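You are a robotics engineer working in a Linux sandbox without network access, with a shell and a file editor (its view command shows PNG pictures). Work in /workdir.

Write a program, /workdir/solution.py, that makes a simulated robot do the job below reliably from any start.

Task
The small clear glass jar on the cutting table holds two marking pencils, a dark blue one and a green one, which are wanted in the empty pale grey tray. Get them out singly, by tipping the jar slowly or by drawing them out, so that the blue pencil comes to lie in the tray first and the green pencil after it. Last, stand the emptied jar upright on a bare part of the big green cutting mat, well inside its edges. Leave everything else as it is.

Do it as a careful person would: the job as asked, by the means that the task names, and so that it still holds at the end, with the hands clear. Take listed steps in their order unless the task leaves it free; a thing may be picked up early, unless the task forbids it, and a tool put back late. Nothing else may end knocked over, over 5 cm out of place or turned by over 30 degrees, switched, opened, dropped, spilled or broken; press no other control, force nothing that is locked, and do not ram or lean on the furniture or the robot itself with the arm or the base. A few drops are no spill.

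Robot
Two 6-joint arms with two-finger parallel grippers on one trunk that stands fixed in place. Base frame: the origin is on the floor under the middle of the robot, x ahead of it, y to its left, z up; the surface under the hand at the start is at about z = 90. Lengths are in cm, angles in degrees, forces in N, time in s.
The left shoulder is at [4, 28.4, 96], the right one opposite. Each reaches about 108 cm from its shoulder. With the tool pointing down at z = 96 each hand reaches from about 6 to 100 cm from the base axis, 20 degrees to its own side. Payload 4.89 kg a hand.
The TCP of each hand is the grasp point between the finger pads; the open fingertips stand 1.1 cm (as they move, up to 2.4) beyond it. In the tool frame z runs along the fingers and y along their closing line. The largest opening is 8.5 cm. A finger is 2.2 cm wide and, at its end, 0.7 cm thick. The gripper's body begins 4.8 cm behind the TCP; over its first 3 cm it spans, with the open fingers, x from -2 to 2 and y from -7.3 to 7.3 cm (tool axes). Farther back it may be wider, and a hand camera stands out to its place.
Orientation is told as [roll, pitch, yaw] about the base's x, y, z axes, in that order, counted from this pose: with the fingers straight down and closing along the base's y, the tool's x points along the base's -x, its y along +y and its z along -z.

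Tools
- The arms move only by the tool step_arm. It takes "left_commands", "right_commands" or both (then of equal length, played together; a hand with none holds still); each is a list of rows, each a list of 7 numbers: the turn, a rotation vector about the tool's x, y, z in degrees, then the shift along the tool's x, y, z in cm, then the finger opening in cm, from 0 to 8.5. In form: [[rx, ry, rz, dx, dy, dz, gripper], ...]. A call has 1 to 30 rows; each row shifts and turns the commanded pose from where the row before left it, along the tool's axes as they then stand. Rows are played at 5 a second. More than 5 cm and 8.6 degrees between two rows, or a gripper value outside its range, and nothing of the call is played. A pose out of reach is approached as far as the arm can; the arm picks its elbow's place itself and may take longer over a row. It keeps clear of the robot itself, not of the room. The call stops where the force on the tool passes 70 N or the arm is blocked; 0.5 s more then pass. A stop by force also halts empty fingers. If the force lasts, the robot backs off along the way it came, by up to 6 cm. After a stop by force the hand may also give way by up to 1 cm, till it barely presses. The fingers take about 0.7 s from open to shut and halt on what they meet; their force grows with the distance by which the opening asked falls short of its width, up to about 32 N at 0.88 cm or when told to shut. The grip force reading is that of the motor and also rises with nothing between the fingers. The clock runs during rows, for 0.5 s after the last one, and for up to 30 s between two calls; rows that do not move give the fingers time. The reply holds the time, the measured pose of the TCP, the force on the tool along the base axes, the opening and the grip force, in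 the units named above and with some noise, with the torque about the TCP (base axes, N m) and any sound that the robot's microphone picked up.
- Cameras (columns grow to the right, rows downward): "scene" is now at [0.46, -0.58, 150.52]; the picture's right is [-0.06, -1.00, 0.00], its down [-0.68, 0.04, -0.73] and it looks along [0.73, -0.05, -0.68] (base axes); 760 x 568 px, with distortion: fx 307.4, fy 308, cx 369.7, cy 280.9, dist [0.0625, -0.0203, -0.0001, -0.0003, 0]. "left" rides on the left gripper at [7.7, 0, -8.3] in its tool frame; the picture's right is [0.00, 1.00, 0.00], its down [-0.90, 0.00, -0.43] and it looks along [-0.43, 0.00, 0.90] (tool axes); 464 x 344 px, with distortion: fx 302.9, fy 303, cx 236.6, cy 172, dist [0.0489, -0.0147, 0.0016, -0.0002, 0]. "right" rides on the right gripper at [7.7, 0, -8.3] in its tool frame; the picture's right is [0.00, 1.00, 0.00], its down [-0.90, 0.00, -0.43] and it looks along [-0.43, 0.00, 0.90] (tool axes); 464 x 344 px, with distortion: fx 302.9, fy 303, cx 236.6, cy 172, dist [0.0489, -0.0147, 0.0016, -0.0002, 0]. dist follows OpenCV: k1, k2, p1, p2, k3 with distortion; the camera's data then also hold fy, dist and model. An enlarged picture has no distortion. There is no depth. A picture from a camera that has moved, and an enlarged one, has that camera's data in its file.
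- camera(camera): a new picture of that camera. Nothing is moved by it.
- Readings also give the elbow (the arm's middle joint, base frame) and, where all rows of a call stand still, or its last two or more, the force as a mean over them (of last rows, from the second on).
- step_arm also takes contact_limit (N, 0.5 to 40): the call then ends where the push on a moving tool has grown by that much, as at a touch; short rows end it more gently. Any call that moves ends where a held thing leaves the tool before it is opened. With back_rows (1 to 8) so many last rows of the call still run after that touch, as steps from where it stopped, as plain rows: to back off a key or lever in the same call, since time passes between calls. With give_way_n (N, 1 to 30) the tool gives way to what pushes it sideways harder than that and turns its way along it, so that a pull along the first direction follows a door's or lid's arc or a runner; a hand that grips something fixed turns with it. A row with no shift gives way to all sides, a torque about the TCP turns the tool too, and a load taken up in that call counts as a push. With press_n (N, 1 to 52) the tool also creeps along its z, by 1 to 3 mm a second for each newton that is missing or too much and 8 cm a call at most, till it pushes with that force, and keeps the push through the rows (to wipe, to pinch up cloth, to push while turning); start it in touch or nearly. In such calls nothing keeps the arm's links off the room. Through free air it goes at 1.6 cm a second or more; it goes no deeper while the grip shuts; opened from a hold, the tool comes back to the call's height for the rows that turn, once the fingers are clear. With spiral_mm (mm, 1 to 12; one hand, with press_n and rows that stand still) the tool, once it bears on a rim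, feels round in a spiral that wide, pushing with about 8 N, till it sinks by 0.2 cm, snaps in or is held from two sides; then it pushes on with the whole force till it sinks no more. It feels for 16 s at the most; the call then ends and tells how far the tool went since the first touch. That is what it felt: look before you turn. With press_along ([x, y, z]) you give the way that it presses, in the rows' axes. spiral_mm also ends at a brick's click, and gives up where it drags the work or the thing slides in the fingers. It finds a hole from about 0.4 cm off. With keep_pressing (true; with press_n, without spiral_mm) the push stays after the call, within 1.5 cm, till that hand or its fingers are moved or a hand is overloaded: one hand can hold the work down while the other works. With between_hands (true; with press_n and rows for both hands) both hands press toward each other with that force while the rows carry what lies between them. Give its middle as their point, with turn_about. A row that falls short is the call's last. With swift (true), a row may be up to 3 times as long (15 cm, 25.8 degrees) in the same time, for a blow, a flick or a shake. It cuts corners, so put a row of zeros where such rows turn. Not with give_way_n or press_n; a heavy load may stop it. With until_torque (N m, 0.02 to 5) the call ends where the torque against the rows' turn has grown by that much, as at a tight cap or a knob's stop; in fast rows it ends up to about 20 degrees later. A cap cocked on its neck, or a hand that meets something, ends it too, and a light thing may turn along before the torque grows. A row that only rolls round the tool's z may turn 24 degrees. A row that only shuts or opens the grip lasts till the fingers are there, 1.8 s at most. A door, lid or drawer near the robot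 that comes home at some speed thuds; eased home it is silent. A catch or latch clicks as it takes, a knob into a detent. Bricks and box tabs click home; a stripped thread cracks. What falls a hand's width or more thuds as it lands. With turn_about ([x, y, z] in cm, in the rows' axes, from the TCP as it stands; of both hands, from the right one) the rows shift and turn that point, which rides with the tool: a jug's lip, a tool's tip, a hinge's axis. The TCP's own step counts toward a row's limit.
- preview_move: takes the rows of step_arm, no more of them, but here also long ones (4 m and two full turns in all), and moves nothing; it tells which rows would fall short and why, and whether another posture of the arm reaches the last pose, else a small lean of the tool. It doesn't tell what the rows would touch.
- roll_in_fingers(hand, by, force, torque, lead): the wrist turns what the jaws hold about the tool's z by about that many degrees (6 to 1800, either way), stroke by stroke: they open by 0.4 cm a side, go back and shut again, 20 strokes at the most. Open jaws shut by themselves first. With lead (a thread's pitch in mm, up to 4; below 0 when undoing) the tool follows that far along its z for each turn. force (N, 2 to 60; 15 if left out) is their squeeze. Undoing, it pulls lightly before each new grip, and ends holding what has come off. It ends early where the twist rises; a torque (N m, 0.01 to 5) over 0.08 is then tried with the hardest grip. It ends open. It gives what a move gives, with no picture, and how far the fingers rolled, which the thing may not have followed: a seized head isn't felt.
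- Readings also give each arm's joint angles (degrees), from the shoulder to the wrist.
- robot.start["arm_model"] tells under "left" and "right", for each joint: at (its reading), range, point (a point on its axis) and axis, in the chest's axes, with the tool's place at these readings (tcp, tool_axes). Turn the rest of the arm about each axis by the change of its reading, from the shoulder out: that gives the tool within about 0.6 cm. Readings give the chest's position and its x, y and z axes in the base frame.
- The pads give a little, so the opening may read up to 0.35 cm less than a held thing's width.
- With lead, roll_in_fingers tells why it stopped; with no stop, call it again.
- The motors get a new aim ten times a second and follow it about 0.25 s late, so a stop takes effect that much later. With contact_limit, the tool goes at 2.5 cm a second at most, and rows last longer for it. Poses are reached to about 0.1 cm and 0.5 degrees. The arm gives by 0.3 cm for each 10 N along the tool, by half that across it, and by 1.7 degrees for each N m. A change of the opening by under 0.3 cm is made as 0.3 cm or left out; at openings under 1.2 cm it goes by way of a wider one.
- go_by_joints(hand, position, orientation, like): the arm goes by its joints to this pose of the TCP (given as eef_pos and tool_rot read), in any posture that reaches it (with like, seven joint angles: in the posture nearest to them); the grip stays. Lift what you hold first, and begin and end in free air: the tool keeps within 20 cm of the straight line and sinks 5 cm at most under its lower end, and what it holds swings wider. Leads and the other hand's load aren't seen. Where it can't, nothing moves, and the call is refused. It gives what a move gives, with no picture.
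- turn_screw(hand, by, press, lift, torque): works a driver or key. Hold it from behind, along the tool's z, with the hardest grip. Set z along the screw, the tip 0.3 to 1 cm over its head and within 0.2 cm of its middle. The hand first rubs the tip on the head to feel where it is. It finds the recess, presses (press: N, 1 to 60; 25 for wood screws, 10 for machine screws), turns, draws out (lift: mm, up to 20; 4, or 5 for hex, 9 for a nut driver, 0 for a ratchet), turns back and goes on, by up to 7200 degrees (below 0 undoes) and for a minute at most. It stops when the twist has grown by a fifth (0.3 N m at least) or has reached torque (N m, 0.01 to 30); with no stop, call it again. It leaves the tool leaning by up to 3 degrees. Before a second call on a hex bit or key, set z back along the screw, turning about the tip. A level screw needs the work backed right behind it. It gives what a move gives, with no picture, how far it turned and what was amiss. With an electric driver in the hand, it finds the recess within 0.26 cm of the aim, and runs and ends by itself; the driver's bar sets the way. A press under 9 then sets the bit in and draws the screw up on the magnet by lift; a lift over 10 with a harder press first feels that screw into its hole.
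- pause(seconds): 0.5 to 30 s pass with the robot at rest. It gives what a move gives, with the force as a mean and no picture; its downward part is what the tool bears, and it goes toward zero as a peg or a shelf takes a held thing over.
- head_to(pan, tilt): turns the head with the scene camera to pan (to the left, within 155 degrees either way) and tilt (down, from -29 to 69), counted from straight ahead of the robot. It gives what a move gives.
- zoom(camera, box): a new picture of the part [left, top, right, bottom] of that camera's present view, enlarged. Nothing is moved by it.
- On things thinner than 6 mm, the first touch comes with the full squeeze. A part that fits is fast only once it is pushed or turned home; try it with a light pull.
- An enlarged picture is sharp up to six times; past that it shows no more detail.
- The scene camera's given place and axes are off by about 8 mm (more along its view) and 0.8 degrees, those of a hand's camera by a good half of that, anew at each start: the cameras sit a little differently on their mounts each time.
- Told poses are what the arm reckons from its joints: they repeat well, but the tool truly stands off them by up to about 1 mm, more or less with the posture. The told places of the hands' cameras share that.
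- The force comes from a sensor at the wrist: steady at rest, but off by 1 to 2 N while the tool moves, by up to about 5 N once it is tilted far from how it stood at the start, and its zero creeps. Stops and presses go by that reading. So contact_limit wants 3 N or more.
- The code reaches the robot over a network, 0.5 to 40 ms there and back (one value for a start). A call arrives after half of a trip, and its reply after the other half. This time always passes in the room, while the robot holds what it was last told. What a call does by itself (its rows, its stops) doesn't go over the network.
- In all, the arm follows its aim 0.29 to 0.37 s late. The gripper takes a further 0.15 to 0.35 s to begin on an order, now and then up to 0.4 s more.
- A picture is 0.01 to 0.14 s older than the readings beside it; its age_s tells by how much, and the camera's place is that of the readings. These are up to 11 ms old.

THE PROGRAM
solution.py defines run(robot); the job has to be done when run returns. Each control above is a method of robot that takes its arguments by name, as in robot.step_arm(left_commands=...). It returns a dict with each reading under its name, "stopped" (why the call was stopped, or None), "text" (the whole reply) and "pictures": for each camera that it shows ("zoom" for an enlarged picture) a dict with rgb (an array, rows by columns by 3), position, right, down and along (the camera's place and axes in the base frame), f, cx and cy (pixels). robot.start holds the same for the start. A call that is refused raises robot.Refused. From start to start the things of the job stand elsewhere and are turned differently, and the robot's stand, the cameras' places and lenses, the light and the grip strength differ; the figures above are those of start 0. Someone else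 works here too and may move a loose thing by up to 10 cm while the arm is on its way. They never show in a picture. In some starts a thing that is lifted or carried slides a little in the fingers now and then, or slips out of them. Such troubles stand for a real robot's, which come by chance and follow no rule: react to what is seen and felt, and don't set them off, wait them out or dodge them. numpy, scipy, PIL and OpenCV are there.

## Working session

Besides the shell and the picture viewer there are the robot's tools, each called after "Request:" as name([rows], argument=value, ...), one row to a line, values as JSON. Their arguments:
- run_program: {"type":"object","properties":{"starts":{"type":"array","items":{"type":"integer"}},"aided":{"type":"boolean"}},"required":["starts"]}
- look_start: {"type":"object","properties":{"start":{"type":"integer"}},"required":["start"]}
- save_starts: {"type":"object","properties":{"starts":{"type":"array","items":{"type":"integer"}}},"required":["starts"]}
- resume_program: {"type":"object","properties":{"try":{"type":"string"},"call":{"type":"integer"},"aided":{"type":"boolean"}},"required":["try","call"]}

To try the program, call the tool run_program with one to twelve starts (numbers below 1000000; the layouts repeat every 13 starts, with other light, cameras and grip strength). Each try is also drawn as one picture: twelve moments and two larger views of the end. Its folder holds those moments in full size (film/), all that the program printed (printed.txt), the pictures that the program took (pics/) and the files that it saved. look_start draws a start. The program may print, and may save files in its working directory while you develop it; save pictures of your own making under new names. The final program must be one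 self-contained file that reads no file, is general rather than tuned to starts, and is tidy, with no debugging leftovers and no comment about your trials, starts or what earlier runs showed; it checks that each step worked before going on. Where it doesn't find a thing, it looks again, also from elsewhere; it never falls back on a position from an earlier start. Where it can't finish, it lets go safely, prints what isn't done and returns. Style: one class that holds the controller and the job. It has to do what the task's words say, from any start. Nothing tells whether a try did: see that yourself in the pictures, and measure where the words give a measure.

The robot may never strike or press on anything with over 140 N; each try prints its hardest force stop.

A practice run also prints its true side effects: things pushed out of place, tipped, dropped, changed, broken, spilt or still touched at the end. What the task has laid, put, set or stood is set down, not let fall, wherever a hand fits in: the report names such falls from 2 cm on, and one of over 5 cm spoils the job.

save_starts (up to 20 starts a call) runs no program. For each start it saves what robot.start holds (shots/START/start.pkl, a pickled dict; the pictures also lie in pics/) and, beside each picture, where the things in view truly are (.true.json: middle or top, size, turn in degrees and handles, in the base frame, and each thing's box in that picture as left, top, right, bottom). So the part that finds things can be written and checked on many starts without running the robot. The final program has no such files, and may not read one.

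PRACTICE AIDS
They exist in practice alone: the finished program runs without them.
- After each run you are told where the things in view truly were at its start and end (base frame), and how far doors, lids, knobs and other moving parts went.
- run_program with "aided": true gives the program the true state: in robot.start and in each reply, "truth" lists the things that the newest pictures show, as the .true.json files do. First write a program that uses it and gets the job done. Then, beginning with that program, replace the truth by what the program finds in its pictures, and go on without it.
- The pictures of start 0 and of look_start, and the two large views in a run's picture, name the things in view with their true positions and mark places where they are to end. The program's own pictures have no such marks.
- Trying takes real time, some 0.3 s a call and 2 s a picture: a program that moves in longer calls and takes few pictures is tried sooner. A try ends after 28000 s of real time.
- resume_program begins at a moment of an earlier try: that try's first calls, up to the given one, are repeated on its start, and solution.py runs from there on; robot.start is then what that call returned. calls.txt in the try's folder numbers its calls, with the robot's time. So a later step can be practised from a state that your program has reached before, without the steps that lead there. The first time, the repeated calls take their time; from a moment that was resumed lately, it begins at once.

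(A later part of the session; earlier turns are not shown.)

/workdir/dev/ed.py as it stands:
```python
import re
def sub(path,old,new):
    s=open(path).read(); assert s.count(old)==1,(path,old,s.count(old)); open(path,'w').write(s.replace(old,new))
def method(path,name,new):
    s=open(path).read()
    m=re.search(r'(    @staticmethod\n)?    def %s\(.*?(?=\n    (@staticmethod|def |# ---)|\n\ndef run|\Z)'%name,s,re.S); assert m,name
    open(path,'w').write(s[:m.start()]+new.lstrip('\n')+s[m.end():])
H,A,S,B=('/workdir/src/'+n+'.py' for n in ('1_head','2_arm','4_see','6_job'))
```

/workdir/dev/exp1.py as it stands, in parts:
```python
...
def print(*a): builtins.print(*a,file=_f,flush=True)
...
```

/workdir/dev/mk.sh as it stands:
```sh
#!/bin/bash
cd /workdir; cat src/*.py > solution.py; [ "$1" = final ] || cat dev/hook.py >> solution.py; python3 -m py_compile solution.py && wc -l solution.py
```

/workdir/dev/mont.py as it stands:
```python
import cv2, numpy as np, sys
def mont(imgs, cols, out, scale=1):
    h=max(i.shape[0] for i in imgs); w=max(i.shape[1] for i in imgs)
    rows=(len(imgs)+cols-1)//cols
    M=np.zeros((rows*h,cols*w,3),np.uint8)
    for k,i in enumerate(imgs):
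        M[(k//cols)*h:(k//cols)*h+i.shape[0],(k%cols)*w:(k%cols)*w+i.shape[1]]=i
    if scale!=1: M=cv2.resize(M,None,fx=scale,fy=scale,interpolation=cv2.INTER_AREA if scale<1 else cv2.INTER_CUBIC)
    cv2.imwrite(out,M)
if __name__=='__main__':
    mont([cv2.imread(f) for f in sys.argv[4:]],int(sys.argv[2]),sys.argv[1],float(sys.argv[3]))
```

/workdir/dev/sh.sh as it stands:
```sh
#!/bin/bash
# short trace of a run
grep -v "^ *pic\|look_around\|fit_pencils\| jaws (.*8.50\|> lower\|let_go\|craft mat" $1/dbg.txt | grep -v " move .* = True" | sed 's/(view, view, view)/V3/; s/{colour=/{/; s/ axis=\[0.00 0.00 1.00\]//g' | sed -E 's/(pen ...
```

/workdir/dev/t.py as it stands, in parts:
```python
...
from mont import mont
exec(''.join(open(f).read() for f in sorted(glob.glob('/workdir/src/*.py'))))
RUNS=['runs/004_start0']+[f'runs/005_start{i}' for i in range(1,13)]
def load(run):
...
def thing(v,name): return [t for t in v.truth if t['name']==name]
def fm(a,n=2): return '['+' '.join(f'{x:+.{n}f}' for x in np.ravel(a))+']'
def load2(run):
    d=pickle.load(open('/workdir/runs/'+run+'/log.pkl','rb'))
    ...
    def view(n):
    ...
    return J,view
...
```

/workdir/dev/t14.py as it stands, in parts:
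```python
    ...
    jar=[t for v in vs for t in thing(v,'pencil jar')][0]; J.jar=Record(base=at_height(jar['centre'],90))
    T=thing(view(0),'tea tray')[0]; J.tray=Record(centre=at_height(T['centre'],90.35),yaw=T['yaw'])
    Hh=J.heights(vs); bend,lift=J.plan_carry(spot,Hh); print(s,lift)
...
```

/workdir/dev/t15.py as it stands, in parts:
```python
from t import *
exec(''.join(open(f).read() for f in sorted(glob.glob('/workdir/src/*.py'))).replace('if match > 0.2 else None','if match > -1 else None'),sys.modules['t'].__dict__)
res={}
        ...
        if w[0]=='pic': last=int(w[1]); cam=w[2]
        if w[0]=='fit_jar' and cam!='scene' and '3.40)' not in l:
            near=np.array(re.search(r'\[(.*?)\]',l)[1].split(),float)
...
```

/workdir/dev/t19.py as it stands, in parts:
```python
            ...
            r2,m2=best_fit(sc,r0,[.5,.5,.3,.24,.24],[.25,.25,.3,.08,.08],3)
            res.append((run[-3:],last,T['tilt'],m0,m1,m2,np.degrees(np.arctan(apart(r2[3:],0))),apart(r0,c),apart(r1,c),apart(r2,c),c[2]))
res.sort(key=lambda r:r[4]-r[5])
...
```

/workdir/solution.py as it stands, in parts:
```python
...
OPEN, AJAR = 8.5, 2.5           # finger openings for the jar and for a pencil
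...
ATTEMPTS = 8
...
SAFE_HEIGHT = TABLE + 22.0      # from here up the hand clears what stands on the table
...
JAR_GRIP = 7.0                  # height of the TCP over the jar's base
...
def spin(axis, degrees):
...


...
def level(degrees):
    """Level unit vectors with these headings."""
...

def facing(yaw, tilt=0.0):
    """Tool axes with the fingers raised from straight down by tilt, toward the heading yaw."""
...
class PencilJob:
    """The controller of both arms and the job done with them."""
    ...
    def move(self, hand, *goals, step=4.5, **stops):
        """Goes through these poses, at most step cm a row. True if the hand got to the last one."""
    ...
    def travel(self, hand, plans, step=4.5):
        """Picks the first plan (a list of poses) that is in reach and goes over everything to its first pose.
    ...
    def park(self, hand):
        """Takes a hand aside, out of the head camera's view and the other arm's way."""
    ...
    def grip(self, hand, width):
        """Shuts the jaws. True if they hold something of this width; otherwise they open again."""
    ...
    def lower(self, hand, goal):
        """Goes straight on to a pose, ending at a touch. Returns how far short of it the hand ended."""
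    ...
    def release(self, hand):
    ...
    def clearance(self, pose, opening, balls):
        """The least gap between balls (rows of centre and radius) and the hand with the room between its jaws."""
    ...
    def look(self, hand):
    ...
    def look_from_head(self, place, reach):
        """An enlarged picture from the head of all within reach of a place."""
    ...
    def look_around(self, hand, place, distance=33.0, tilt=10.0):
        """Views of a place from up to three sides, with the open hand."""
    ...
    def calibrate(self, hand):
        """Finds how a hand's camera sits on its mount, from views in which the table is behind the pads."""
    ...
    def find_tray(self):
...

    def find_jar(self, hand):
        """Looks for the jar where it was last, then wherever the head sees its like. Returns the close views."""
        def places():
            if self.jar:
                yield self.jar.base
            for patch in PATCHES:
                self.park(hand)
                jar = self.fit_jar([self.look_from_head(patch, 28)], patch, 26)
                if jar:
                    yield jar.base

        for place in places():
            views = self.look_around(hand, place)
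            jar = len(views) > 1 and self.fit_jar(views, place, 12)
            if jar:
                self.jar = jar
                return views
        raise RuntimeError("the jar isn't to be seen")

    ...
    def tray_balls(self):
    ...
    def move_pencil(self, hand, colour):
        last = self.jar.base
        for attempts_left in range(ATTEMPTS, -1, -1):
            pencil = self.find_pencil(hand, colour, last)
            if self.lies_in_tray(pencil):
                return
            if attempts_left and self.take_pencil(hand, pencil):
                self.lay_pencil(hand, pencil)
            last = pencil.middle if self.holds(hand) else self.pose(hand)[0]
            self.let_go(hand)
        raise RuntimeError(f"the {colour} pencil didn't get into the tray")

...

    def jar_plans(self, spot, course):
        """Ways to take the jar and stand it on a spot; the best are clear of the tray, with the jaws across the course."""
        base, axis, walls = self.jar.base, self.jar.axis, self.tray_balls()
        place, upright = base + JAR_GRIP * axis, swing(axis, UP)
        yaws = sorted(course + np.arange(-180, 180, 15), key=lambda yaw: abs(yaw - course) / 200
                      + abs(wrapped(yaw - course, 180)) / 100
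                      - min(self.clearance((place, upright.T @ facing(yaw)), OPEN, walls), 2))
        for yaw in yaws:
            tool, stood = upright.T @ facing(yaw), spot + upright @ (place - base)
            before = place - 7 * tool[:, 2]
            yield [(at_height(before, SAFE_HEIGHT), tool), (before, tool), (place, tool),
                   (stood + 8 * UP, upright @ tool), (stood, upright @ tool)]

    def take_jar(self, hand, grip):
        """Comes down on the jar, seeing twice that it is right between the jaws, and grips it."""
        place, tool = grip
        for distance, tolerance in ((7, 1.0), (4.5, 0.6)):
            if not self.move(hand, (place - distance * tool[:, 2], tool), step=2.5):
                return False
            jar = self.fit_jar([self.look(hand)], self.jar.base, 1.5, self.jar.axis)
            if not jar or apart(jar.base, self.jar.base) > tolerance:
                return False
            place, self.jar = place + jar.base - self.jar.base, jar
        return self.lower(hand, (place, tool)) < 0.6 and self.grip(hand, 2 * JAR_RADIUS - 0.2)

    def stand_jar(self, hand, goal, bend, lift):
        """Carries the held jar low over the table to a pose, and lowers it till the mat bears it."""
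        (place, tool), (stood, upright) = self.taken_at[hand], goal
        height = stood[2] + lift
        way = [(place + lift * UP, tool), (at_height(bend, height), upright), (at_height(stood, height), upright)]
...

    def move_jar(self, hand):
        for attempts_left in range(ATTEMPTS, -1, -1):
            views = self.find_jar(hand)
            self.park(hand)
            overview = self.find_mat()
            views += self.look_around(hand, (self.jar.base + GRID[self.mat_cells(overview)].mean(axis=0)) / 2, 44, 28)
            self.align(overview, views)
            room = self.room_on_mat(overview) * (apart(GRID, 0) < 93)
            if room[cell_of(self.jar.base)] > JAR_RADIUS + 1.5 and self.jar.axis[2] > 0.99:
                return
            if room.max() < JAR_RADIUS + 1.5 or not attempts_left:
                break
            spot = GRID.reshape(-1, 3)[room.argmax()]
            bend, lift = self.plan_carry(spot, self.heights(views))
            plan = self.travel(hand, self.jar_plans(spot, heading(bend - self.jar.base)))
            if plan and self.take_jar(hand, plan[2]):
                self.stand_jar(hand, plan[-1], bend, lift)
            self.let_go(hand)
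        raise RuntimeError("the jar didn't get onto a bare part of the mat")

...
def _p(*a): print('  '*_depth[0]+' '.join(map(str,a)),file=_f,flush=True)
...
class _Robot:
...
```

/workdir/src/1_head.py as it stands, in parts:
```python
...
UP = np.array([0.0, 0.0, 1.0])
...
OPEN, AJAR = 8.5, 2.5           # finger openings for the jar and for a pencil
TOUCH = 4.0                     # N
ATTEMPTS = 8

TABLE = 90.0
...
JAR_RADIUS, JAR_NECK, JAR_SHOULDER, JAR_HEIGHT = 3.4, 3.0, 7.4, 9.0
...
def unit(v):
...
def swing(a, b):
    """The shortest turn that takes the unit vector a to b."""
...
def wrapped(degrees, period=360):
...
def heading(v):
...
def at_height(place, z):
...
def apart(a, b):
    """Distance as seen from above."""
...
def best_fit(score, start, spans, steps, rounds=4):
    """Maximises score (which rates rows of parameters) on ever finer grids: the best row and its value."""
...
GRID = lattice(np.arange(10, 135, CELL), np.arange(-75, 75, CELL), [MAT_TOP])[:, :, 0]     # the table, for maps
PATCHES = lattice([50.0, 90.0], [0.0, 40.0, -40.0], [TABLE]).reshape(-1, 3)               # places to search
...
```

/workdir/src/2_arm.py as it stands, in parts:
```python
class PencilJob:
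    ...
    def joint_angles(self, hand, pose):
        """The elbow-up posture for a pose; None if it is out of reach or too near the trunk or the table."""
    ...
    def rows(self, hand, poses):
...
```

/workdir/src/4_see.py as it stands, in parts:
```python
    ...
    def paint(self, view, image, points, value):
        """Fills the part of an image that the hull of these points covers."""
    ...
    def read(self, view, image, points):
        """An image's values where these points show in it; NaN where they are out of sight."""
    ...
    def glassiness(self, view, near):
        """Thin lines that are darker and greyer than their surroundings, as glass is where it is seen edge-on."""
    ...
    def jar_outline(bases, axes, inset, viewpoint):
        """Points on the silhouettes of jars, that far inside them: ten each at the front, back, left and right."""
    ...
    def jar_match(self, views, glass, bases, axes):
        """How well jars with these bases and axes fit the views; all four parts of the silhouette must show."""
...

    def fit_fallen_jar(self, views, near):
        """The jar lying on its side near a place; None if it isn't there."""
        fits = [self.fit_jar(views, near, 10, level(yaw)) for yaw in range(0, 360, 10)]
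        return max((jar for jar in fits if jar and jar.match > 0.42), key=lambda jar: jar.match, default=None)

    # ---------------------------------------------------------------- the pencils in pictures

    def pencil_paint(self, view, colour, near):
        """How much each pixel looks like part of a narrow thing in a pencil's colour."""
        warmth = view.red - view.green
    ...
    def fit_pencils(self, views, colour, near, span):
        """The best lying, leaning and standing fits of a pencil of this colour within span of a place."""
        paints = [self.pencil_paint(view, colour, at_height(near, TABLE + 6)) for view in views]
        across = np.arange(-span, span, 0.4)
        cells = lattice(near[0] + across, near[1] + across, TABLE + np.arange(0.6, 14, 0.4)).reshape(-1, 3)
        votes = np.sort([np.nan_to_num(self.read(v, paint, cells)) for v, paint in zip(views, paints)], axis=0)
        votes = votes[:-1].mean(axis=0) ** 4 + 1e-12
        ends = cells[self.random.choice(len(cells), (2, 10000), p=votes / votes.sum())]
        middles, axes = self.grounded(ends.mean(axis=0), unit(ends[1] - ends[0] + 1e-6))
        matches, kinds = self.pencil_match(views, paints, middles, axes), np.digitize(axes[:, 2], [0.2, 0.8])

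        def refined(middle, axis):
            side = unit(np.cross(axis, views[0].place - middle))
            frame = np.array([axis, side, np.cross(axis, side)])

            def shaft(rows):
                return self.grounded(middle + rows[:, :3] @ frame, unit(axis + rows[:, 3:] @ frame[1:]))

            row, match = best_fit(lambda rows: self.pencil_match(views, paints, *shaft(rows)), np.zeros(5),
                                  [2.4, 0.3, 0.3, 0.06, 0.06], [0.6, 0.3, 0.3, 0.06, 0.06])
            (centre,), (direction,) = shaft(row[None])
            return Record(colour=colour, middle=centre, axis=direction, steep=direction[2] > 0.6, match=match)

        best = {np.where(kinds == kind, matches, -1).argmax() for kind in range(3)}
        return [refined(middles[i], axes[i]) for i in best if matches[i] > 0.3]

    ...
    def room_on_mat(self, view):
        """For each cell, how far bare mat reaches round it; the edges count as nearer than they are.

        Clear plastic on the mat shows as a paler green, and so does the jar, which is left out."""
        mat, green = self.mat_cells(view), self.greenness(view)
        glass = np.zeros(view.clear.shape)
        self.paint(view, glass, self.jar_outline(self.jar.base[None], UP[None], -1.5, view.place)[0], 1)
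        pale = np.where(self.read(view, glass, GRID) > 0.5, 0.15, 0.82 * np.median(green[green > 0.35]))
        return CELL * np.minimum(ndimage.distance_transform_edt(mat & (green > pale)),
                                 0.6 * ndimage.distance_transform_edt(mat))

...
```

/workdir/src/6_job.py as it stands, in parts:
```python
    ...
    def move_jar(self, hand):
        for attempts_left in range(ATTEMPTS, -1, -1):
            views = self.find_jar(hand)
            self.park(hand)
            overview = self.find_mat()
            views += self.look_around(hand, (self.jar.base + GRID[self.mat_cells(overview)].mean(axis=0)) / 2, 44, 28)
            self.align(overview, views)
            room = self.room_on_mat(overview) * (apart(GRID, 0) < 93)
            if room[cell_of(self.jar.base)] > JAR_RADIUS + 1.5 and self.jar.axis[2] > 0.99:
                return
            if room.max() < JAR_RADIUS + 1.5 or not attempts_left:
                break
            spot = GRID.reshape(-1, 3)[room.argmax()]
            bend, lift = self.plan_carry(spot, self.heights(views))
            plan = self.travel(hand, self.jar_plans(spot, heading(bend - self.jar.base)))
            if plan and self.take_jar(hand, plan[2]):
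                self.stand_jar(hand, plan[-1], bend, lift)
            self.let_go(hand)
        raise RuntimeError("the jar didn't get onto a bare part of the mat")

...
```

```bash
cd /workdir/dev; sed -i 's/apart(r0,c),apart(r1,c),apart(r2,c)/apart(r0[:3],c),apart(r1[:3],c),apart(r2[:3],c)/' t19.py
export OMP_NUM_THREADS=1 OPENBLAS_NUM_THREADS=1; timeout 560 python3 t19.py; nproc
```

```text
('128', 78, 10) [+0.27 +0.27 +0.53 +12.60 +0.54 +0.54 +0.26 +95.00]
('128', 68, 10) [+0.24 +0.25 +0.48 +10.14 +0.40 +0.36 +0.26 +95.00]
('128', 54, 10) [+0.19 +0.20 +0.42 +12.00 +0.32 +0.26 +0.09 +95.00]
('128', 88, 10) [+0.24 +0.29 +0.52 +11.79 +0.48 +0.31 +0.18 +95.00]
('128', 58, 10) [+0.24 +0.26 +0.48 +10.27 +0.71 +0.62 +0.42 +95.00]
('130', 35, 0) [+0.48 +0.50 +0.55 +2.29 +0.06 +0.20 +0.20 +94.50]
('120', 7, 0) [+0.39 +0.42 +0.47 +1.62 +0.12 +0.14 +0.19 +94.50]
('126', 7, 0) [+0.44 +0.45 +0.50 +2.29 +0.23 +0.23 +0.09 +94.50]
('126', 35, 0) [+0.48 +0.51 +0.56 +3.43 +0.35 +0.34 +0.40 +94.50]
('131', 35, 0) [+0.47 +0.48 +0.53 +3.24 +0.25 +0.20 +0.06 +94.50]
('129', 35, 0) [+0.47 +0.48 +0.52 +3.24 +0.06 +0.09 +0.12 +94.50]
('117', 39, 0) [+0.43 +0.44 +0.49 +2.56 +0.23 +0.26 +0.20 +94.50]
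('120', 35, 0) [+0.47 +0.48 +0.52 +2.29 +0.09 +0.06 +0.06 +94.50]
('113', 10, 0) [+0.41 +0.43 +0.47 +3.62 +0.14 +0.14 +0.12 +94.50]
78
[[1.90e-01 2.00e-01 4.10e-01 0.00e+00 0.00e+00 0.00e+00 0.00e+00 9.45e+01]
 [3.70e-01 4.20e-01 4.50e-01 1.15e+00 6.00e-02 6.00e-02 6.00e-02 9.45e+01]
 [4.60e-01 4.80e-01 5.00e-01 2.56e+00 1.90e-01 2.00e-01 1.90e-01 9.45e+01]
 [5.10e-01 5.20e-01 5.50e-01 4.57e+00 3.70e-01 3.40e-01 4.00e-01 9.48e+01]
 [5.50e-01 5.70e-01 5.90e-01 1.26e+01 7.10e-01 6.20e-01 5.70e-01 9.50e+01]]
1
```

```bash
cd /workdir/dev; cat > e31.py <<'EOF'
from ed import *
method(S,'fit_jar','''
    def fit_jar(self, views, near, span, axis=UP):
        """The jar within span of a place, with this axis unless several views show a lean; None if there is none."""
        glass = [self.glassiness(view, at_height(near, TABLE + 4)) for view in views]

        def resting(rows):
            """Bases and axes for rows of the middle's x and y, a rise over the table and two leans from the axis."""
            axes = unit(np.c_[rows[:, 3:], np.ones(len(rows))]) @ swing(UP, axis).T
            heights = TABLE + JAR_HEIGHT / 2 * np.abs(axes[:, 2]) + JAR_RADIUS * apart(axes, 0)
            return rows[:, :3] + heights[:, None] * UP - axes * JAR_HEIGHT / 2, axes

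        def score(rows):
            return self.jar_match(views, glass, *resting(rows))

        x, y = near[:2] + axis[:2] * JAR_HEIGHT / 2
        row, match = best_fit(score, [x, y, 0, 0, 0], [span, span, 0, 0, 0], [0.25, 0.25, 0, 0, 0], 3)
        if len(views) > 1:
            leaning, better = best_fit(score, row, [0.5, 0.5, 0.3, 0.24, 0.24], [0.25, 0.25, 0.3, 0.08, 0.08], 3)
            row, match = leaning if better > match + 0.13 else row, better
        (base,), (direction,) = resting(row[None])
        return Record(base=base, axis=direction, match=match) if match > (0.34 if len(views) > 1 else 0.2) else None
''')
EOF
python3 e31.py; cat t17.py; sed -i "s/replace('if match > 0.2 else None','if match > -1 else None')/replace('(0.34 if len(views) > 1 else 0.2)','-1')/; s/ and '3.40)' not in l//" t15.py
export OMP_NUM_THREADS=1 OPENBLAS_NUM_THREADS=1; timeout 570 python3 t15.py
```

```text
from t import *
J,view=load2('011_start123')
for k,yaw in ((8,120),(14,200),(20,280),(26,350)):
    vs=[view(k+i) for i in (1,2,3)]; c=np.array(thing(vs[0],'pencil jar')[0]['centre'])
    t0=time.time(); r=J.fit_fallen_jar(vs,c+[2,-3,0])
    print(k,fm(r.base+4.5*r.axis-c),round(wrapped(heading(r.axis)-yaw)),fm(r.axis[2]),fm(r.match),round(time.time()-t0))
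    for i in (4,5):
        q=J.fit_jar([view(k+i)],r.base,1.5,r.axis); d=q.base+4.5*q.axis-c
        print('    near along %.2f across %.2f match %.2f'%(d@r.axis,d@np.cross(UP,r.axis),q.match))
('off', False) 23 [(0.25, 0, '115'), (0.24, 0, '132'), (0.24, 0, '120'), (0.24, 0, '119'), (0.23, 0, '129'), (0.23, 0, '122')] err [+0.00 +0.00 +0.00]
('three', np.False_) 95 [(0.25, 30.28, '119', 29, 0, 0, 0.0), (0.25, 28.53, '113', 21, 0, 0, 0.0), (0.23, 41.45, '120', 29, 0, 0, 0.0), (0.23, 34.68, '128', 29, 12, 0, 0.76), (0.23, 27.37, '113', 32, 0, 0, 0.0), (0.23, 23.24, '132', 21, 0, 0, 0.0)] err [+29.63 +40.07 +53.15]
('three', np.True_) 193 [(0.15, 0.08, '112', 18, 0, 0, 0.0), (0.41, 0.06, '129', 7, 0, 0, 0.0), (0.42, 0.23, '128', 54, 14, 10, -0.18), (0.43, 0.06, '132', 7, 0, 0, 0.0), (0.43, 0.14, '133', 10, 0, 0, 0.0), (0.43, 0.17, '132', 10, 0, 0, 0.0)] err [+0.15 +0.28 +0.54]
  leaning [(14, 10), (10, 10), (10, 10), (3, 0), (3, 0), (4, 0), (4, 0), (12, 10), (12, 10), (5, 0), (4, 0), (2, 0)] dz [-0.54 -0.28 +0.00 +0.00 +0.94]
```

```bash
cd /workdir/dev; cat > t20.py <<'EOF'
from t import *
exec(''.join(open(f).read() for f in sorted(glob.glob('/workdir/src/*.py'))).replace('(0.34 if len(views) > 1 else 0.2)','-1').replace('jar.match > 0.42','jar.match > -1'),sys.modules['t'].__dict__)
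J,view=load2('011_start123')
for k,yaw in ((8,120),(14,200),(20,280),(26,350)):
    vs=[view(k+i) for i in (1,2,3)]; c=np.array(thing(vs[0],'pencil jar')[0]['centre'])
    s=J.fit_jar(vs,c+[2,-3,0],12); print('standing fit',fm(s.match),fm(s.base-c),fm(s.axis))
    s=J.fit_jar([view(k)],PATCHES[0],26); print('head fit',fm(s.match),fm(s.base-c))
    t0=time.time(); r=J.fit_fallen_jar(vs,c+[2,-3,0])
    print(k,fm(r.base+4.5*r.axis-c),round(wrapped(heading(r.axis)-yaw)),fm(r.axis[2]),fm(r.match),round(time.time()-t0))
    for i in (4,5):
        q=J.fit_jar([view(k+i)],r.base,1.5,r.axis); d=q.base+4.5*q.axis-c
        print('    near along %.2f across %.2f match %.2f'%(d@r.axis,d@np.cross(UP,r.axis),q.match))
    for off in ([17,0,0],[0,17,0],[0,-17,0]):
        r=J.fit_fallen_jar(vs,c+off); print('    off',off,fm(r.match),fm(r.base+4.5*r.axis))
print(thing(vs[0],'tea tray'))
EOF
export OMP_NUM_THREADS=1 OPENBLAS_NUM_THREADS=1; timeout 570 python3 t20.py
```

```text
standing fit [+0.16] [+13.25 -2.62 -3.30] [+0.00 +0.00 +1.00]
head fit [+0.31] [+9.21 -12.97 -3.30]
8 [-0.07 -0.04 -0.46] 1 [-0.03] [+0.51] 18
    near along 0.35 across -0.05 match 0.88
    near along 0.85 across -0.07 match 0.87
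    off [17, 0, 0] [+0.21] [+56.81 -0.59 +93.40]
    off [0, 17, 0] [+0.39] [+47.08 +6.70 +92.77]
    off [0, -17, 0] [+0.34] [+47.60 -14.88 +93.40]
standing fit [+0.20] [-2.25 +5.00 -3.80] [+0.00 +0.00 +1.00]
head fit [+0.31] [-6.79 -18.88 -3.80]
14 [-0.10 +0.02 -0.40] 0 [-0.00] [+0.77] 18
    near along 1.26 across 0.05 match 0.67
    near along 1.55 across -0.06 match 0.31
    off [17, 0, 0] [+0.58] [+63.87 -5.41 +93.60]
    off [0, 17, 0] [+0.35] [+57.53 +8.59 +93.40]
    off [0, -17, 0] [+0.21] [+59.33 -8.40 +93.40]
standing fit [+0.13] [+6.88 +8.81 -3.60] [+0.00 +0.00 +1.00]
head fit [+0.31] [-21.69 -5.88 -3.60]
20 [+0.03 -0.24 -0.20] 0 [-0.00] [+0.78] 18
    near along 1.52 across 0.02 match 0.48
    near along 0.49 across -0.05 match 0.43
    off [17, 0, 0] [+0.32] [+80.56 -9.62 +92.82]
    off [0, 17, 0] [+0.44] [+76.53 -16.56 +93.40]
    off [0, -17, 0] [+0.56] [+77.25 -20.25 +93.59]
standing fit [+0.25] [+5.88 -11.69 -3.60] [+0.00 +0.00 +1.00]
head fit [+0.31] [+5.21 -13.88 -3.60]
26 [-0.19 -0.16 -0.20] 0 [+0.00] [+0.73] 18
    near along 0.62 across -0.30 match 1.00
    near along 0.75 across -0.34 match 1.00
    off [17, 0, 0] [+0.46] [+51.41 -11.44 +93.47]
    off [0, 17, 0] [+0.31] [+57.72 +8.78 +93.40]
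    off [0, -17, 0] [+0.26] [+56.50 -24.02 +93.40]
[{'name': 'tea tray', 'centre': [47.1, 12.2, 93.0], 'size': [33.0, 15.0, 6.0], 'yaw': 14.0, 'tilt': 0, 'foot_top_z': [90.0, 96.0]}]
```

```bash
cd /workdir/dev; cat > e32.py <<'EOF'
from ed import *
method(B,'find_jar','''
    def find_jar(self, hand, may_lie=False):
        """Looks for the jar where it was last, then wherever the head sees its like. Returns the close views.

        A jar that may have fallen over is also looked for round about its last place."""
        def places():
            if self.jar:
                yield self.jar.base
            if may_lie:
                yield from self.jar.base + 15 * level(np.arange(0, 360, 60))
            for patch in PATCHES:
                self.park(hand)
                jar = self.fit_jar([self.look_from_head(patch, 28)], patch, 26)
                if jar:
                    yield jar.base

        for place in places():
            views = self.look_around(hand, place)
            jar = len(views) > 1 and (self.fit_jar(views, place, 12) or may_lie and self.fit_fallen_jar(views, place))
            if jar:
                self.jar = jar
                return views
        raise RuntimeError("the jar isn't to be seen")
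''')
method(S,'fit_fallen_jar','''
    def fit_fallen_jar(self, views, near):
        """The jar lying on its side near a place, and not across the tray's rim; None if it isn't there."""
        rim = self.tray_balls()[:, :3]
        fits = [self.fit_jar(views, near, 10, level(yaw)) for yaw in range(0, 360, 10)]
        return max((jar for jar in fits if jar and jar.match > 0.42
                    and apart(rim, jar.base + jar.axis * JAR_HEIGHT / 2).min() > JAR_NECK),
                   key=lambda jar: jar.match, default=None)
''')
method(B,'jar_plans','''
    def jar_plans(self, spot, course):
        """Ways to take the jar and stand it on a spot.

        A standing jar is taken from above, best clear of the tray and with the jaws across the course.
        A lying one is taken by its middle, slanting in over its mouth, and is turned up on the way."""
        base, axis, walls = self.jar.base, self.jar.axis, self.tray_balls()
        upright = swing(axis, UP)
        if axis[2] > 0.7:
            place = base + JAR_GRIP * axis
            yaws = sorted(course + np.arange(-180, 180, 15), key=lambda yaw: abs(yaw - course) / 200
                          + abs(wrapped(yaw - course, 180)) / 100
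                          - min(self.clearance((place, upright.T @ facing(yaw)), OPEN, walls), 2))
            ways = [(upright.T @ facing(yaw), upright) for yaw in yaws]
        else:
            tool = facing(heading(-axis), 35)
            place = base + JAR_HEIGHT / 2 * axis - 0.7 * tool[:, 2]
            ways = [(tool, spin(UP, turn) @ upright) for turn in sorted(range(-180, 180, 20), key=abs)]
        for tool, righting in ways:
            before, stood = place - 7 * tool[:, 2], spot + righting @ (place - base)
            yield [(at_height(before, SAFE_HEIGHT), tool), (before, tool), (place, tool),
                   (stood + 8 * UP, righting @ tool), (stood, righting @ tool)]
''')
method(B,'take_jar','''
    def take_jar(self, hand, grip):
        """Comes down on the jar, seeing twice that it is right between the jaws, and grips it."""
        (place, tool), axis = grip, self.jar.axis
        for distance, tolerance in ((7, 1.0), (4.5, 0.6)):
            if not self.move(hand, (place - distance * tool[:, 2], tool), step=2.5):
                return False
            jar = self.fit_jar([self.look(hand)], self.jar.base, 1.5, axis)
            if not jar:
                return False
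            sideways = np.cross(axis, np.cross(jar.base - self.jar.base, axis))
            if np.linalg.norm(sideways) > tolerance:
                return False
            place, self.jar.base = place + sideways, self.jar.base + sideways
        return self.lower(hand, (place, tool)) < 0.6 and self.grip(hand, 2 * JAR_RADIUS - 0.2)
''')
sub(B,'''            views = self.find_jar(hand)
            self.park(hand)
            overview''','''            views = self.find_jar(hand, may_lie=carried)
            self.park(hand)
            overview''')
sub(B,'''    def move_jar(self, hand):
''','''    def move_jar(self, hand):
        carried = False
''')
sub(B,'''            if plan and self.take_jar(hand, plan[2]):
''','''            if plan and self.take_jar(hand, plan[2]):
                carried = True
''')
sub(B,'''        for attempts_left in range(ATTEMPTS, -1, -1):
            views = self.find_jar(hand, may_lie=carried)''','''        for attempts_left in range(ATTEMPTS, -1, -1):
            views = self.find_jar(hand, may_lie=carried)''')
EOF
python3 e32.py
cat > topple.py <<'EOF'

def _resumed(robot,n):
    st=_pk.load(open('/workdir/shots/%d/start.pkl'%(n%13),'rb'))
    R=_Robot(robot); R.start={**st,**{k:v for k,v in robot.start.items() if k!='pictures'}}
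    return PencilJob(R)
def run(robot):
    job=_resumed(robot,123); h='right'
    try:
        job.calibrate(h); job.find_tray()
        for yaw,x,y in ((-60,46,-12),(20,62,-6),(100,77,-19),(170,50,-10)):
            job.find_jar(h)
            mid=job.jar.base+4.5*UP
            def plans():
                for yaw in (-90,-110,-70,-130,-50,-150,0,180):
                    t=facing(yaw,-55); p=mid-0.7*t[:,2]
                    yield [(at_height(p-7*t[:,2],112),t),(p-7*t[:,2],t),(p,t),(p+12*UP,t)]
            pl=job.travel(h,plans()); job.move(h,pl[1]); job.lower(h,pl[2]); _p('grip',job.grip(h,6.6)); job.move(h,pl[3])
            t=facing(yaw,35); p=np.array([x,y,93.4])-0.7*t[:,2]
            pl=job.travel(h,[[(at_height(p,112),t),(p,t)]]); _p('plan',pl is not None)
            job.lower(h,(p-0.5*UP,t)); job.release(h); _p('LAID',yaw,x,y)
            job.jar.base=np.array([x+3,y-4,90.])
            f=job.find_jar; job.find_jar=lambda hand,may_lie: f(hand,True)
            job.move_jar(h); job.find_jar=f; _p('DONE',job.jar)
    except Exception: _p(_tb.format_exc()); print(_tb.format_exc()[-400:])
    finally: _pk.dump(dict(log=_log,mount=job.mount_error),open('log.pkl','wb'))
EOF
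./mk.sh; cat topple.py >> ../solution.py
```

```text
1082 solution.py
```

Request:
resume_program(try="runs/010_start123", call=116, aided=true)

```text
start 123: the program ran to its end; ended at 1067 s after 437 calls; force stops 0; side effects: pen glass a tipped; picture: runs/012_start123/film.png
truly, at the start (base frame, cm): marking pencil middle [41.5, -12.7, 97.5], turned -80.0 degrees; tea tray middle [47.1, 12.2, 93.0], turned 14.0 degrees; marking pencil middle [39.7, -9.7, 97.5], turned 70.0 degrees; pencil jar middle [40.6, -11.2, 94.5], turned -180.0 degrees; craft mat top [89.9, -13.1, 90.3], turned -150.0 degrees; seam glue bottle middle [56.7, -37.6, 94.4], turned -150.0 degrees; sponge middle [45.1, -44.5, 91.6]; pincushion middle [56.2, -22.9, 91.6], turned -150.0 degrees; card template middle [62.7, -49.8, 90.1], turned -149.0 degrees; quilt block middle [63.0, -7.1, 90.4], its own corners [[64.2, 5.7, 90.2], [50.4, -6.9, 90.2], [61.6, -19.4, 90.5], [75.4, -6.8, 90.6]], 100% lying open
truly, at the end (base frame, cm): marking pencil middle [51.6, 12.3, 90.9], turned -76.0 degrees; tea tray middle [47.1, 12.2, 93.0], turned 14.0 degrees; marking pencil middle [46.5, 12.9, 90.9], turned 105.0 degrees; pencil jar middle [76.7, -19.5, 93.6], turned 6.0 degrees; craft mat top [89.9, -13.1, 90.3], turned -150.0 degrees; quilt block middle [63.0, -7.1, 90.4], its own corners [[64.2, 5.7, 90.2], [50.4, -6.9, 90.2], [61.6, -19.4, 90.5], [75.4, -6.8, 90.6]], 100% lying open; pattern booklet middle [80.7, 6.5, 90.9], turned -147.0 degrees; pincushion middle [56.2, -22.9, 91.6], turned -150.0 degrees; craft mat middle [89.9, -13.1, 90.1], turned -150.0 degrees
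Traceback (most recent call last):
  File "solution.py", line 1105, in run
    job.move_jar(h); job.find_jar=f; _p('DONE',job.jar)
    ~~~~~~~~~~~~^^^
  File "solution.py", line 1001, in move_jar
    raise RuntimeError("the jar didn't get onto a bare part of the mat")
RuntimeError: the jar didn't get onto a bare part of the mat
```

```bash
cd /workdir; dev/sh.sh runs/012_start123 200 | grep -v "fit_jar (V3, .*, 10, " | grep -v "marking pencil\|tea tray" | head -150
```

```text
        TRUTH pencil jar [40.6, -11.2, 94.5] -180.0 0
 fit_mount (right, V3) = ([0.15 0.12 0.13], 0.73) 
 fit_tray ((view), [50.00 0.00 90.00], 32) = {centre=[47.04 11.11 90.35] yaw=12.75 fill=0.99 match=1.28} 
> find_jar (right)
   fit_jar ((view), [50.00 0.00 90.00], 26) = {base=[40.00 -12.56 90.00] match=0.54} 
   fit_jar (V3, [40.00 -12.56 90.00], 12) = {base=[40.75 -11.38 90.00] match=0.52} 
< find_jar  = V3 
< lower  = 0.06 
      TRUTH pencil jar [40.8, -11.2, 94.5] 180.0 0
 jaws (right, 0.00) = None t=249.0 w=6.80 at [40.76 -11.91 94.85] 
grip True
      TRUTH pencil jar [40.7, -11.2, 106.5] 180.0 1
      TRUTH pencil jar [40.8, -11.2, 111.6] 180.0 1
      TRUTH pencil jar [46.0, -12.0, 111.3] -150.0 90
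plan True
        TRUTH pencil jar [46.0, -12.0, 94.7] -150.0 90
        TRUTH pencil jar [46.0, -11.9, 93.4] -150.0 90
   move (right, ([45.80 -11.65 93.47], R(-60,35))) = False t=270.5 w=6.80 at [45.78 -11.60 94.10] 
< lower  = 0.63 
      TRUTH pencil jar [46.0, -11.9, 93.3] -150.0 91
LAID -60 46 -12
> find_jar (right, True)
   fit_jar (V3, [49.00 -16.00 90.00], 12) = None 
< find_jar  = V3 
> find_mat ()
< find_mat  = view 
 plan_carry ([78.00 -20.50 90.30], arr) = ([64.64 -8.48 91.67], 4.20) 
> take_jar (right, ([45.92 -11.94 93.50], R(-60,35)))
   fit_jar ((view), [48.40 -16.17 93.04], 1.50, [-0.51 0.86 -0.03]) = {base=[47.84 -14.86 93.64] axis=[-0.51 0.86 -0.03] match=0.86} 
   fit_jar ((view), [48.55 -16.06 93.68], 1.50, [-0.51 0.86 -0.03]) = {base=[47.92 -14.94 93.64] axis=[-0.51 0.86 -0.03] match=0.89} 
  < lower  = 0.05 
        TRUTH pencil jar [46.0, -11.8, 93.3] -150.0 91
   jaws (right, 0.00) = None t=342.5 w=6.80 at [46.06 -11.86 94.13] 
< take_jar  = True 
> stand_jar (right, ([78.30 -21.00 95.19], R(-60,-57)), [64.64 -8.48 91.67], 4.20)
        TRUTH pencil jar [67.3, -10.6, 99.3] -149.0 0
        TRUTH pencil jar [77.8, -20.3, 99.3] -149.0 0
          TRUTH pencil jar [77.8, -20.3, 96.6] -149.0 0
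          TRUTH pencil jar [77.8, -20.2, 94.8] -149.0 0
     move (right, ([78.30 -21.00 94.39], R(-60,-57))) = False t=359.1 w=6.80 at [78.28 -20.98 94.70] 
  < lower  = 0.32 
< stand_jar  = None 
> find_jar (right, True)
   fit_jar (V3, [74.34 -19.97 90.00], 12) = {base=[77.97 -20.34 90.00] match=0.60} 
< find_jar  = V3 
> find_mat ()
< find_mat  = view 
DONE namespace(base=array([ 77.965, -20.345,  90.   ]), axis=array([0., 0., 1.]), match=np.float64(0.6011638227397487))
> find_jar (right)
   fit_jar (V3, [77.97 -20.34 90.00], 12) = {base=[77.90 -20.34 90.00] match=0.56} 
< find_jar  = V3 
< lower  = 0.08 
      TRUTH pencil jar [77.9, -20.2, 94.8] -149.0 0
 jaws (right, 0.00) = None t=423.5 w=6.77 at [77.94 -21.00 94.87] 
grip True
      TRUTH pencil jar [77.9, -20.1, 106.9] -149.0 1
      TRUTH pencil jar [77.9, -20.1, 111.9] -149.0 1
      TRUTH pencil jar [62.0, -6.4, 111.2] -71.0 89
      TRUTH pencil jar [61.7, -6.0, 111.2] -70.0 90
plan True
        TRUTH pencil jar [61.6, -6.1, 94.7] -70.0 90
        TRUTH pencil jar [61.7, -6.1, 93.8] -70.0 90
   move (right, ([61.62 -6.14 93.47], R(20,35))) = False t=447.1 w=6.77 at [61.60 -6.18 94.55] 
< lower  = 1.08 
      TRUTH pencil jar [61.6, -5.9, 93.8] -71.0 91
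LAID 20 62 -6
> find_jar (right, True)
   fit_jar (V3, [65.00 -10.00 90.00], 12) = None 
< find_jar  = V3 
> find_mat ()
< find_mat  = view 
 plan_carry ([77.50 -20.50 90.30], arr) = ([79.71 -6.64 91.85], 4.20) 
> take_jar (right, ([61.27 -5.99 93.97], R(20,35)))
   fit_jar ((view), [65.87 -4.31 93.40], 1.50, [-0.94 -0.34 -0.00]) = {base=[64.06 -5.00 93.40] axis=[-0.94 -0.34 -0.00] match=0.59} 
   fit_jar ((view), [65.88 -4.34 93.40], 1.50, [-0.94 -0.34 -0.00]) = {base=[64.26 -4.71 93.40] axis=[-0.94 -0.34 -0.00] match=0.34} 
  < lower  = 0.07 
        TRUTH pencil jar [61.5, -5.7, 93.8] -70.0 91
   jaws (right, 0.00) = None t=517.2 w=6.80 at [61.24 -5.77 93.98] 
< take_jar  = True 
> stand_jar (right, ([77.79 -21.00 95.20], R(-60,-55)), [79.71 -6.64 91.85], 4.20)
        TRUTH pencil jar [77.9, -6.5, 99.0] -111.0 11
        TRUTH pencil jar [77.6, -20.9, 99.1] -114.0 1
          TRUTH pencil jar [77.6, -20.8, 96.1] -114.0 1
          TRUTH pencil jar [77.6, -20.8, 94.9] -114.0 1
     move (right, ([77.79 -21.00 94.40], R(-60,-55))) = False t=535.0 w=6.80 at [77.76 -21.01 95.12] 
  < lower  = 0.72 
        TRUTH pencil jar [77.6, -20.9, 94.8] -113.0 0
< stand_jar  = None 
> find_jar (right, True)
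   fit_jar (V3, [73.89 -19.93 90.00], 12) = {base=[77.77 -20.99 90.00] match=0.53} 
< find_jar  = V3 
> find_mat ()
< find_mat  = view 
DONE namespace(base=array([ 77.765 , -20.9925,  90.    ]), axis=array([0., 0., 1.]), match=np.float64(0.5348333019161696))
> find_jar (right)
   fit_jar (V3, [77.77 -20.99 90.00], 12) = {base=[77.70 -20.99 90.00] match=0.53} 
< find_jar  = V3 
< lower  = 0.09 
      TRUTH pencil jar [77.8, -20.8, 94.8] -114.0 0
 jaws (right, 0.00) = None t=599.3 w=6.77 at [77.76 -21.54 94.88] 
grip True
      TRUTH pencil jar [77.7, -20.8, 106.9] -114.0 1
      TRUTH pencil jar [77.7, -20.8, 111.9] -114.0 1
      TRUTH pencil jar [76.9, -19.7, 111.4] -21.0 88
      TRUTH pencil jar [77.0, -19.3, 111.4] 9.0 90
plan True
        TRUTH pencil jar [77.0, -19.4, 94.8] 9.0 90
        TRUTH pencil jar [77.0, -19.3, 93.7] 10.0 90
   move (right, ([77.07 -19.40 93.47], R(100,35))) = False t=625.2 w=6.77 at [77.04 -19.43 94.38] 
< lower  = 0.91 
      TRUTH pencil jar [76.7, -19.4, 93.6] 6.0 91
      TRUTH pencil jar [76.7, -19.5, 93.6] 6.0 91
LAID 100 77 -19
> find_jar (right, True)
   fit_jar (V3, [80.00 -23.00 90.00], 12) = None 
< find_jar  = V3 
> find_mat ()
< find_mat  = view 
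 plan_carry ([92.50 -3.50 90.30], arr) = ([84.16 -9.22 91.85], 4.20) 
> find_jar (right, True)
   fit_jar (V3, [75.81 -14.94 93.40], 12) = None 
< find_jar  = V3 
> find_mat ()
< find_mat  = view 
 plan_carry ([92.50 -3.50 90.30], arr) = ([84.22 -9.28 91.85], 4.20) 
> find_jar (right, True)
   fit_jar (V3, [75.94 -15.06 93.40], 12) = None 
< find_jar  = V3 
> find_mat ()
< find_mat  = view 
 plan_carry ([92.50 -3.50 90.30], arr) = ([84.25 -9.37 91.85], 4.20) 
> find_jar (right, True)
   fit_jar (V3, [76.00 -15.25 93.40], 12) = None 
< find_jar  = V3 
> find_mat ()
< find_mat  = view 
 plan_carry ([92.50 -3.50 90.30], arr) = ([84.22 -9.34 91.85], 4.20) 
> find_jar (right, True)
   fit_jar (V3, [75.94 -15.19 93.40], 12) = None 
< find_jar  = V3 
> find_mat ()
< find_mat  = view 
 plan_carry ([92.50 -3.50 90.30], arr) = ([84.22 -9.31 91.85], 4.20) 
> find_jar (right, True)
   fit_jar (V3, [75.94 -15.12 93.40], 12) = None 
< find_jar  = V3 
> find_mat ()
< find_mat  = view 
 plan_carry ([92.50 -3.50 90.30], arr) = ([84.22 -9.34 91.85], 4.20) 
> find_jar (right, True)
```

```bash
cd /workdir/dev; cat > t21.py <<'EOF'
from t import *
J,view=load2('011_start123')
sh=J.arms['right'].point[0]; print(sh)
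for z in (97,105,112):
  for tilt in (0,-55):
    out=[]
    for yaw in range(-180,180,45):
        r=[d for d in np.arange(60,110,1.) if J.joint_angles('right',(at_height(sh+d*level(10),z),facing(yaw,tilt))) is not None]
        out.append(max(r) if r else 0)
    print(z,tilt,out)
EOF
export OMP_NUM_THREADS=1 OPENBLAS_NUM_THREADS=1; timeout 570 python3 t21.py; grep -h plan_carry ../runs/009_*/dbg.txt ../runs/010_*/dbg.txt | cut -c1-90
```

```text
[  5.9932 -41.9924  96.01  ]
97 0 [0, np.float64(87.0), np.float64(87.0), np.float64(87.0), np.float64(87.0), np.float64(87.0), np.float64(87.0), np.float64(87.0)]
97 -55 [0, 0, np.float64(90.0), np.float64(72.0), np.float64(64.0), np.float64(68.0), np.float64(83.0), 0]
105 0 [0, np.float64(84.0), np.float64(84.0), np.float64(84.0), np.float64(84.0), np.float64(84.0), np.float64(84.0), np.float64(84.0)]
105 -55 [0, np.float64(103.0), np.float64(88.0), np.float64(69.0), np.float64(61.0), np.float64(65.0), np.float64(81.0), np.float64(97.0)]
112 0 [0, np.float64(81.0), np.float64(81.0), np.float64(81.0), np.float64(81.0), np.float64(81.0), np.float64(81.0), np.float64(81.0)]
112 -55 [0, np.float64(101.0), np.float64(85.0), np.float64(66.0), 0, np.float64(62.0), np.float64(78.0), np.float64(96.0)]
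   plan_carry ([78.50 -15.50 90.30], arr) = ([56.94 -19.19 90.15], 5.00) 
   plan_carry ([82.00 -10.00 90.30], arr) = ([58.71 -12.17 90.15], 5.00) 
   plan_carry ([78.00 -15.50 90.30], arr) = ([61.95 -7.53 90.15], 8.50) 
   plan_carry ([76.50 -16.00 90.30], arr) = ([57.56 -19.41 90.15], 4.50) 
   plan_carry ([78.00 -15.50 90.30], arr) = ([57.80 -18.15 90.15], 5.00) 
   plan_carry ([77.00 -15.00 90.30], arr) = ([57.95 -16.86 90.15], 4.50) 
   plan_carry ([84.00 -19.50 90.30], arr) = ([64.97 -21.45 90.15], 6.50) 
   plan_carry ([77.00 -15.00 90.30], arr) = ([57.22 -3.53 90.15], 12.00) 
   plan_carry ([77.00 -16.00 90.30], arr) = ([60.10 -19.10 90.15], 4.50) 
   plan_carry ([77.00 -10.00 90.30], arr) = ([58.70 -14.54 90.15], 4.50) 
   plan_carry ([77.50 -10.50 90.30], arr) = ([61.41 -13.11 90.15], 5.00) 
   plan_carry ([76.50 -20.50 90.30], arr) = ([57.08 -19.24 90.15], 6.00) 
   plan_carry ([77.00 -21.50 90.30], arr) = ([59.20 -23.22 90.15], 4.50) 
   plan_carry ([78.00 -20.50 90.30], arr) = ([60.96 -9.03 90.15], 4.00) 
   plan_carry ([81.00 -16.00 90.30], arr) = ([66.14 -3.93 90.15], 4.00) 
   plan_carry ([80.50 -11.00 90.30], arr) = ([64.06 2.84 90.15], 4.00) 
   plan_carry ([77.50 -15.50 90.30], arr) = ([65.94 1.44 90.15], 4.20) 
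   plan_carry ([77.00 -15.50 90.30], arr) = ([58.85 -2.39 90.15], 4.00) 
   plan_carry ([78.00 -16.00 90.30], arr) = ([60.89 -6.57 90.15], 4.00) 
   plan_carry ([78.00 -16.50 90.30], arr) = ([68.98 -1.48 90.15], 5.20) 
   plan_carry ([77.50 -14.50 90.30], arr) = ([60.14 -9.80 90.15], 4.20) 
   plan_carry ([82.00 -20.50 90.30], arr) = ([67.70 -8.62 90.15], 4.00) 
   plan_carry ([77.00 -15.50 90.30], arr) = ([54.89 -4.81 90.15], 4.00) 
   plan_carry ([77.50 -14.50 90.30], arr) = ([60.88 -4.12 90.15], 4.00) 
   plan_carry ([76.50 -11.00 90.30], arr) = ([60.79 1.84 90.15], 4.00) 
   plan_carry ([77.00 -20.00 90.30], arr) = ([60.08 -5.96 90.15], 4.00) 
```

```bash
cd /workdir/dev; cat > e33.py <<'EOF'
from ed import *
sub(S,'''        self.paint(view, glass, self.jar_outline(self.jar.base[None], UP[None], -1.5, view.place)[0], 1)
''','''        self.paint(view, glass, self.jar_outline(self.jar.base[None], self.jar.axis[None], -1.5, view.place)[0], 1)
''')
sub(B,'''            room = self.room_on_mat(overview) * (apart(GRID, 0) < 93)
''','''            room = self.room_on_mat(overview)
''')
sub(B,'''                return
            if room.max() < JAR_RADIUS + 1.5 or not attempts_left:''','''                return
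            room *= apart(GRID, self.arms[hand].point[0]) < REACH
            if room.max() < JAR_RADIUS + 1.5 or not attempts_left:''')
sub(B,'def jar_plans(self, spot, course):','def jar_plans(self, spot, course, lift):')
sub(B,'(stood + 8 * UP, righting @ tool)','(stood + lift * UP, righting @ tool)')
sub(B,'heading(bend - self.jar.base)))','heading(bend - self.jar.base), lift))')
sub(H,'''TOUCH = 4.0                     # N
''','''TOUCH = 4.0                     # N
REACH = 81.5                    # of a hand that points down, from its arm's first joint
''')
EOF
python3 e33.py; cat t14.py | head -30
```

```text
from t import *
ims=[]
for s in (118,101,113,112,117,122):
    run='009_start%d'%s; J,view=load2(run); L=open('/workdir/runs/'+run+'/dbg.txt').read().split('\n')
    k=[i for i,l in enumerate(L) if '> take_jar' in l][0]; spot=np.array(re.search(r'\[(.*?)\]',L[k])[1].split(),float)
    pics=[(int(l.split()[1]),l.split()[2]) for l in L[:k] if l.split()[:1]==['pic']]
    ids=[i for i,c in pics if c=='right'][-6:]; vs=[view(i) for i in ids]
    jar=[t for v in vs for t in thing(v,'pencil jar')][0]; J.jar=Record(base=at_height(jar['centre'],90))
    T=thing(view(0),'tea tray')[0]; J.tray=Record(centre=at_height(T['centre'],90.35),yaw=T['yaw'])
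    Hh=J.heights(vs); bend,lift=J.plan_carry(spot,Hh); print(s,lift)
    im=jet(Hh,14); tints = np.array([[J.read(v, tint, GRID) for tint in (v.red - v.green, v.green - v.blue)] for v in vs]); D=np.nan_to_num((np.fmax.reduce(tints) - np.fmin.reduce(tints)).sum(axis=0))
    pts=[tuple(int(x) for x in cell_of(p)[::-1]) for p in (J.jar.base,bend,spot)]
    for a,b in zip(pts,pts[1:]): cv2.line(im,a,b,(255,255,255),1)
    cv2.circle(im,pts[0],10,(255,255,255),1)
    ims.append(cv2.resize(np.hstack([im[::-1,::-1][90:230,120:230],jet(D,1.5)[::-1,::-1][90:230,120:230]]),None,fx=2.3,fy=2.3,interpolation=cv2.INTER_NEAREST))
mont(ims,3,'a.png')
```

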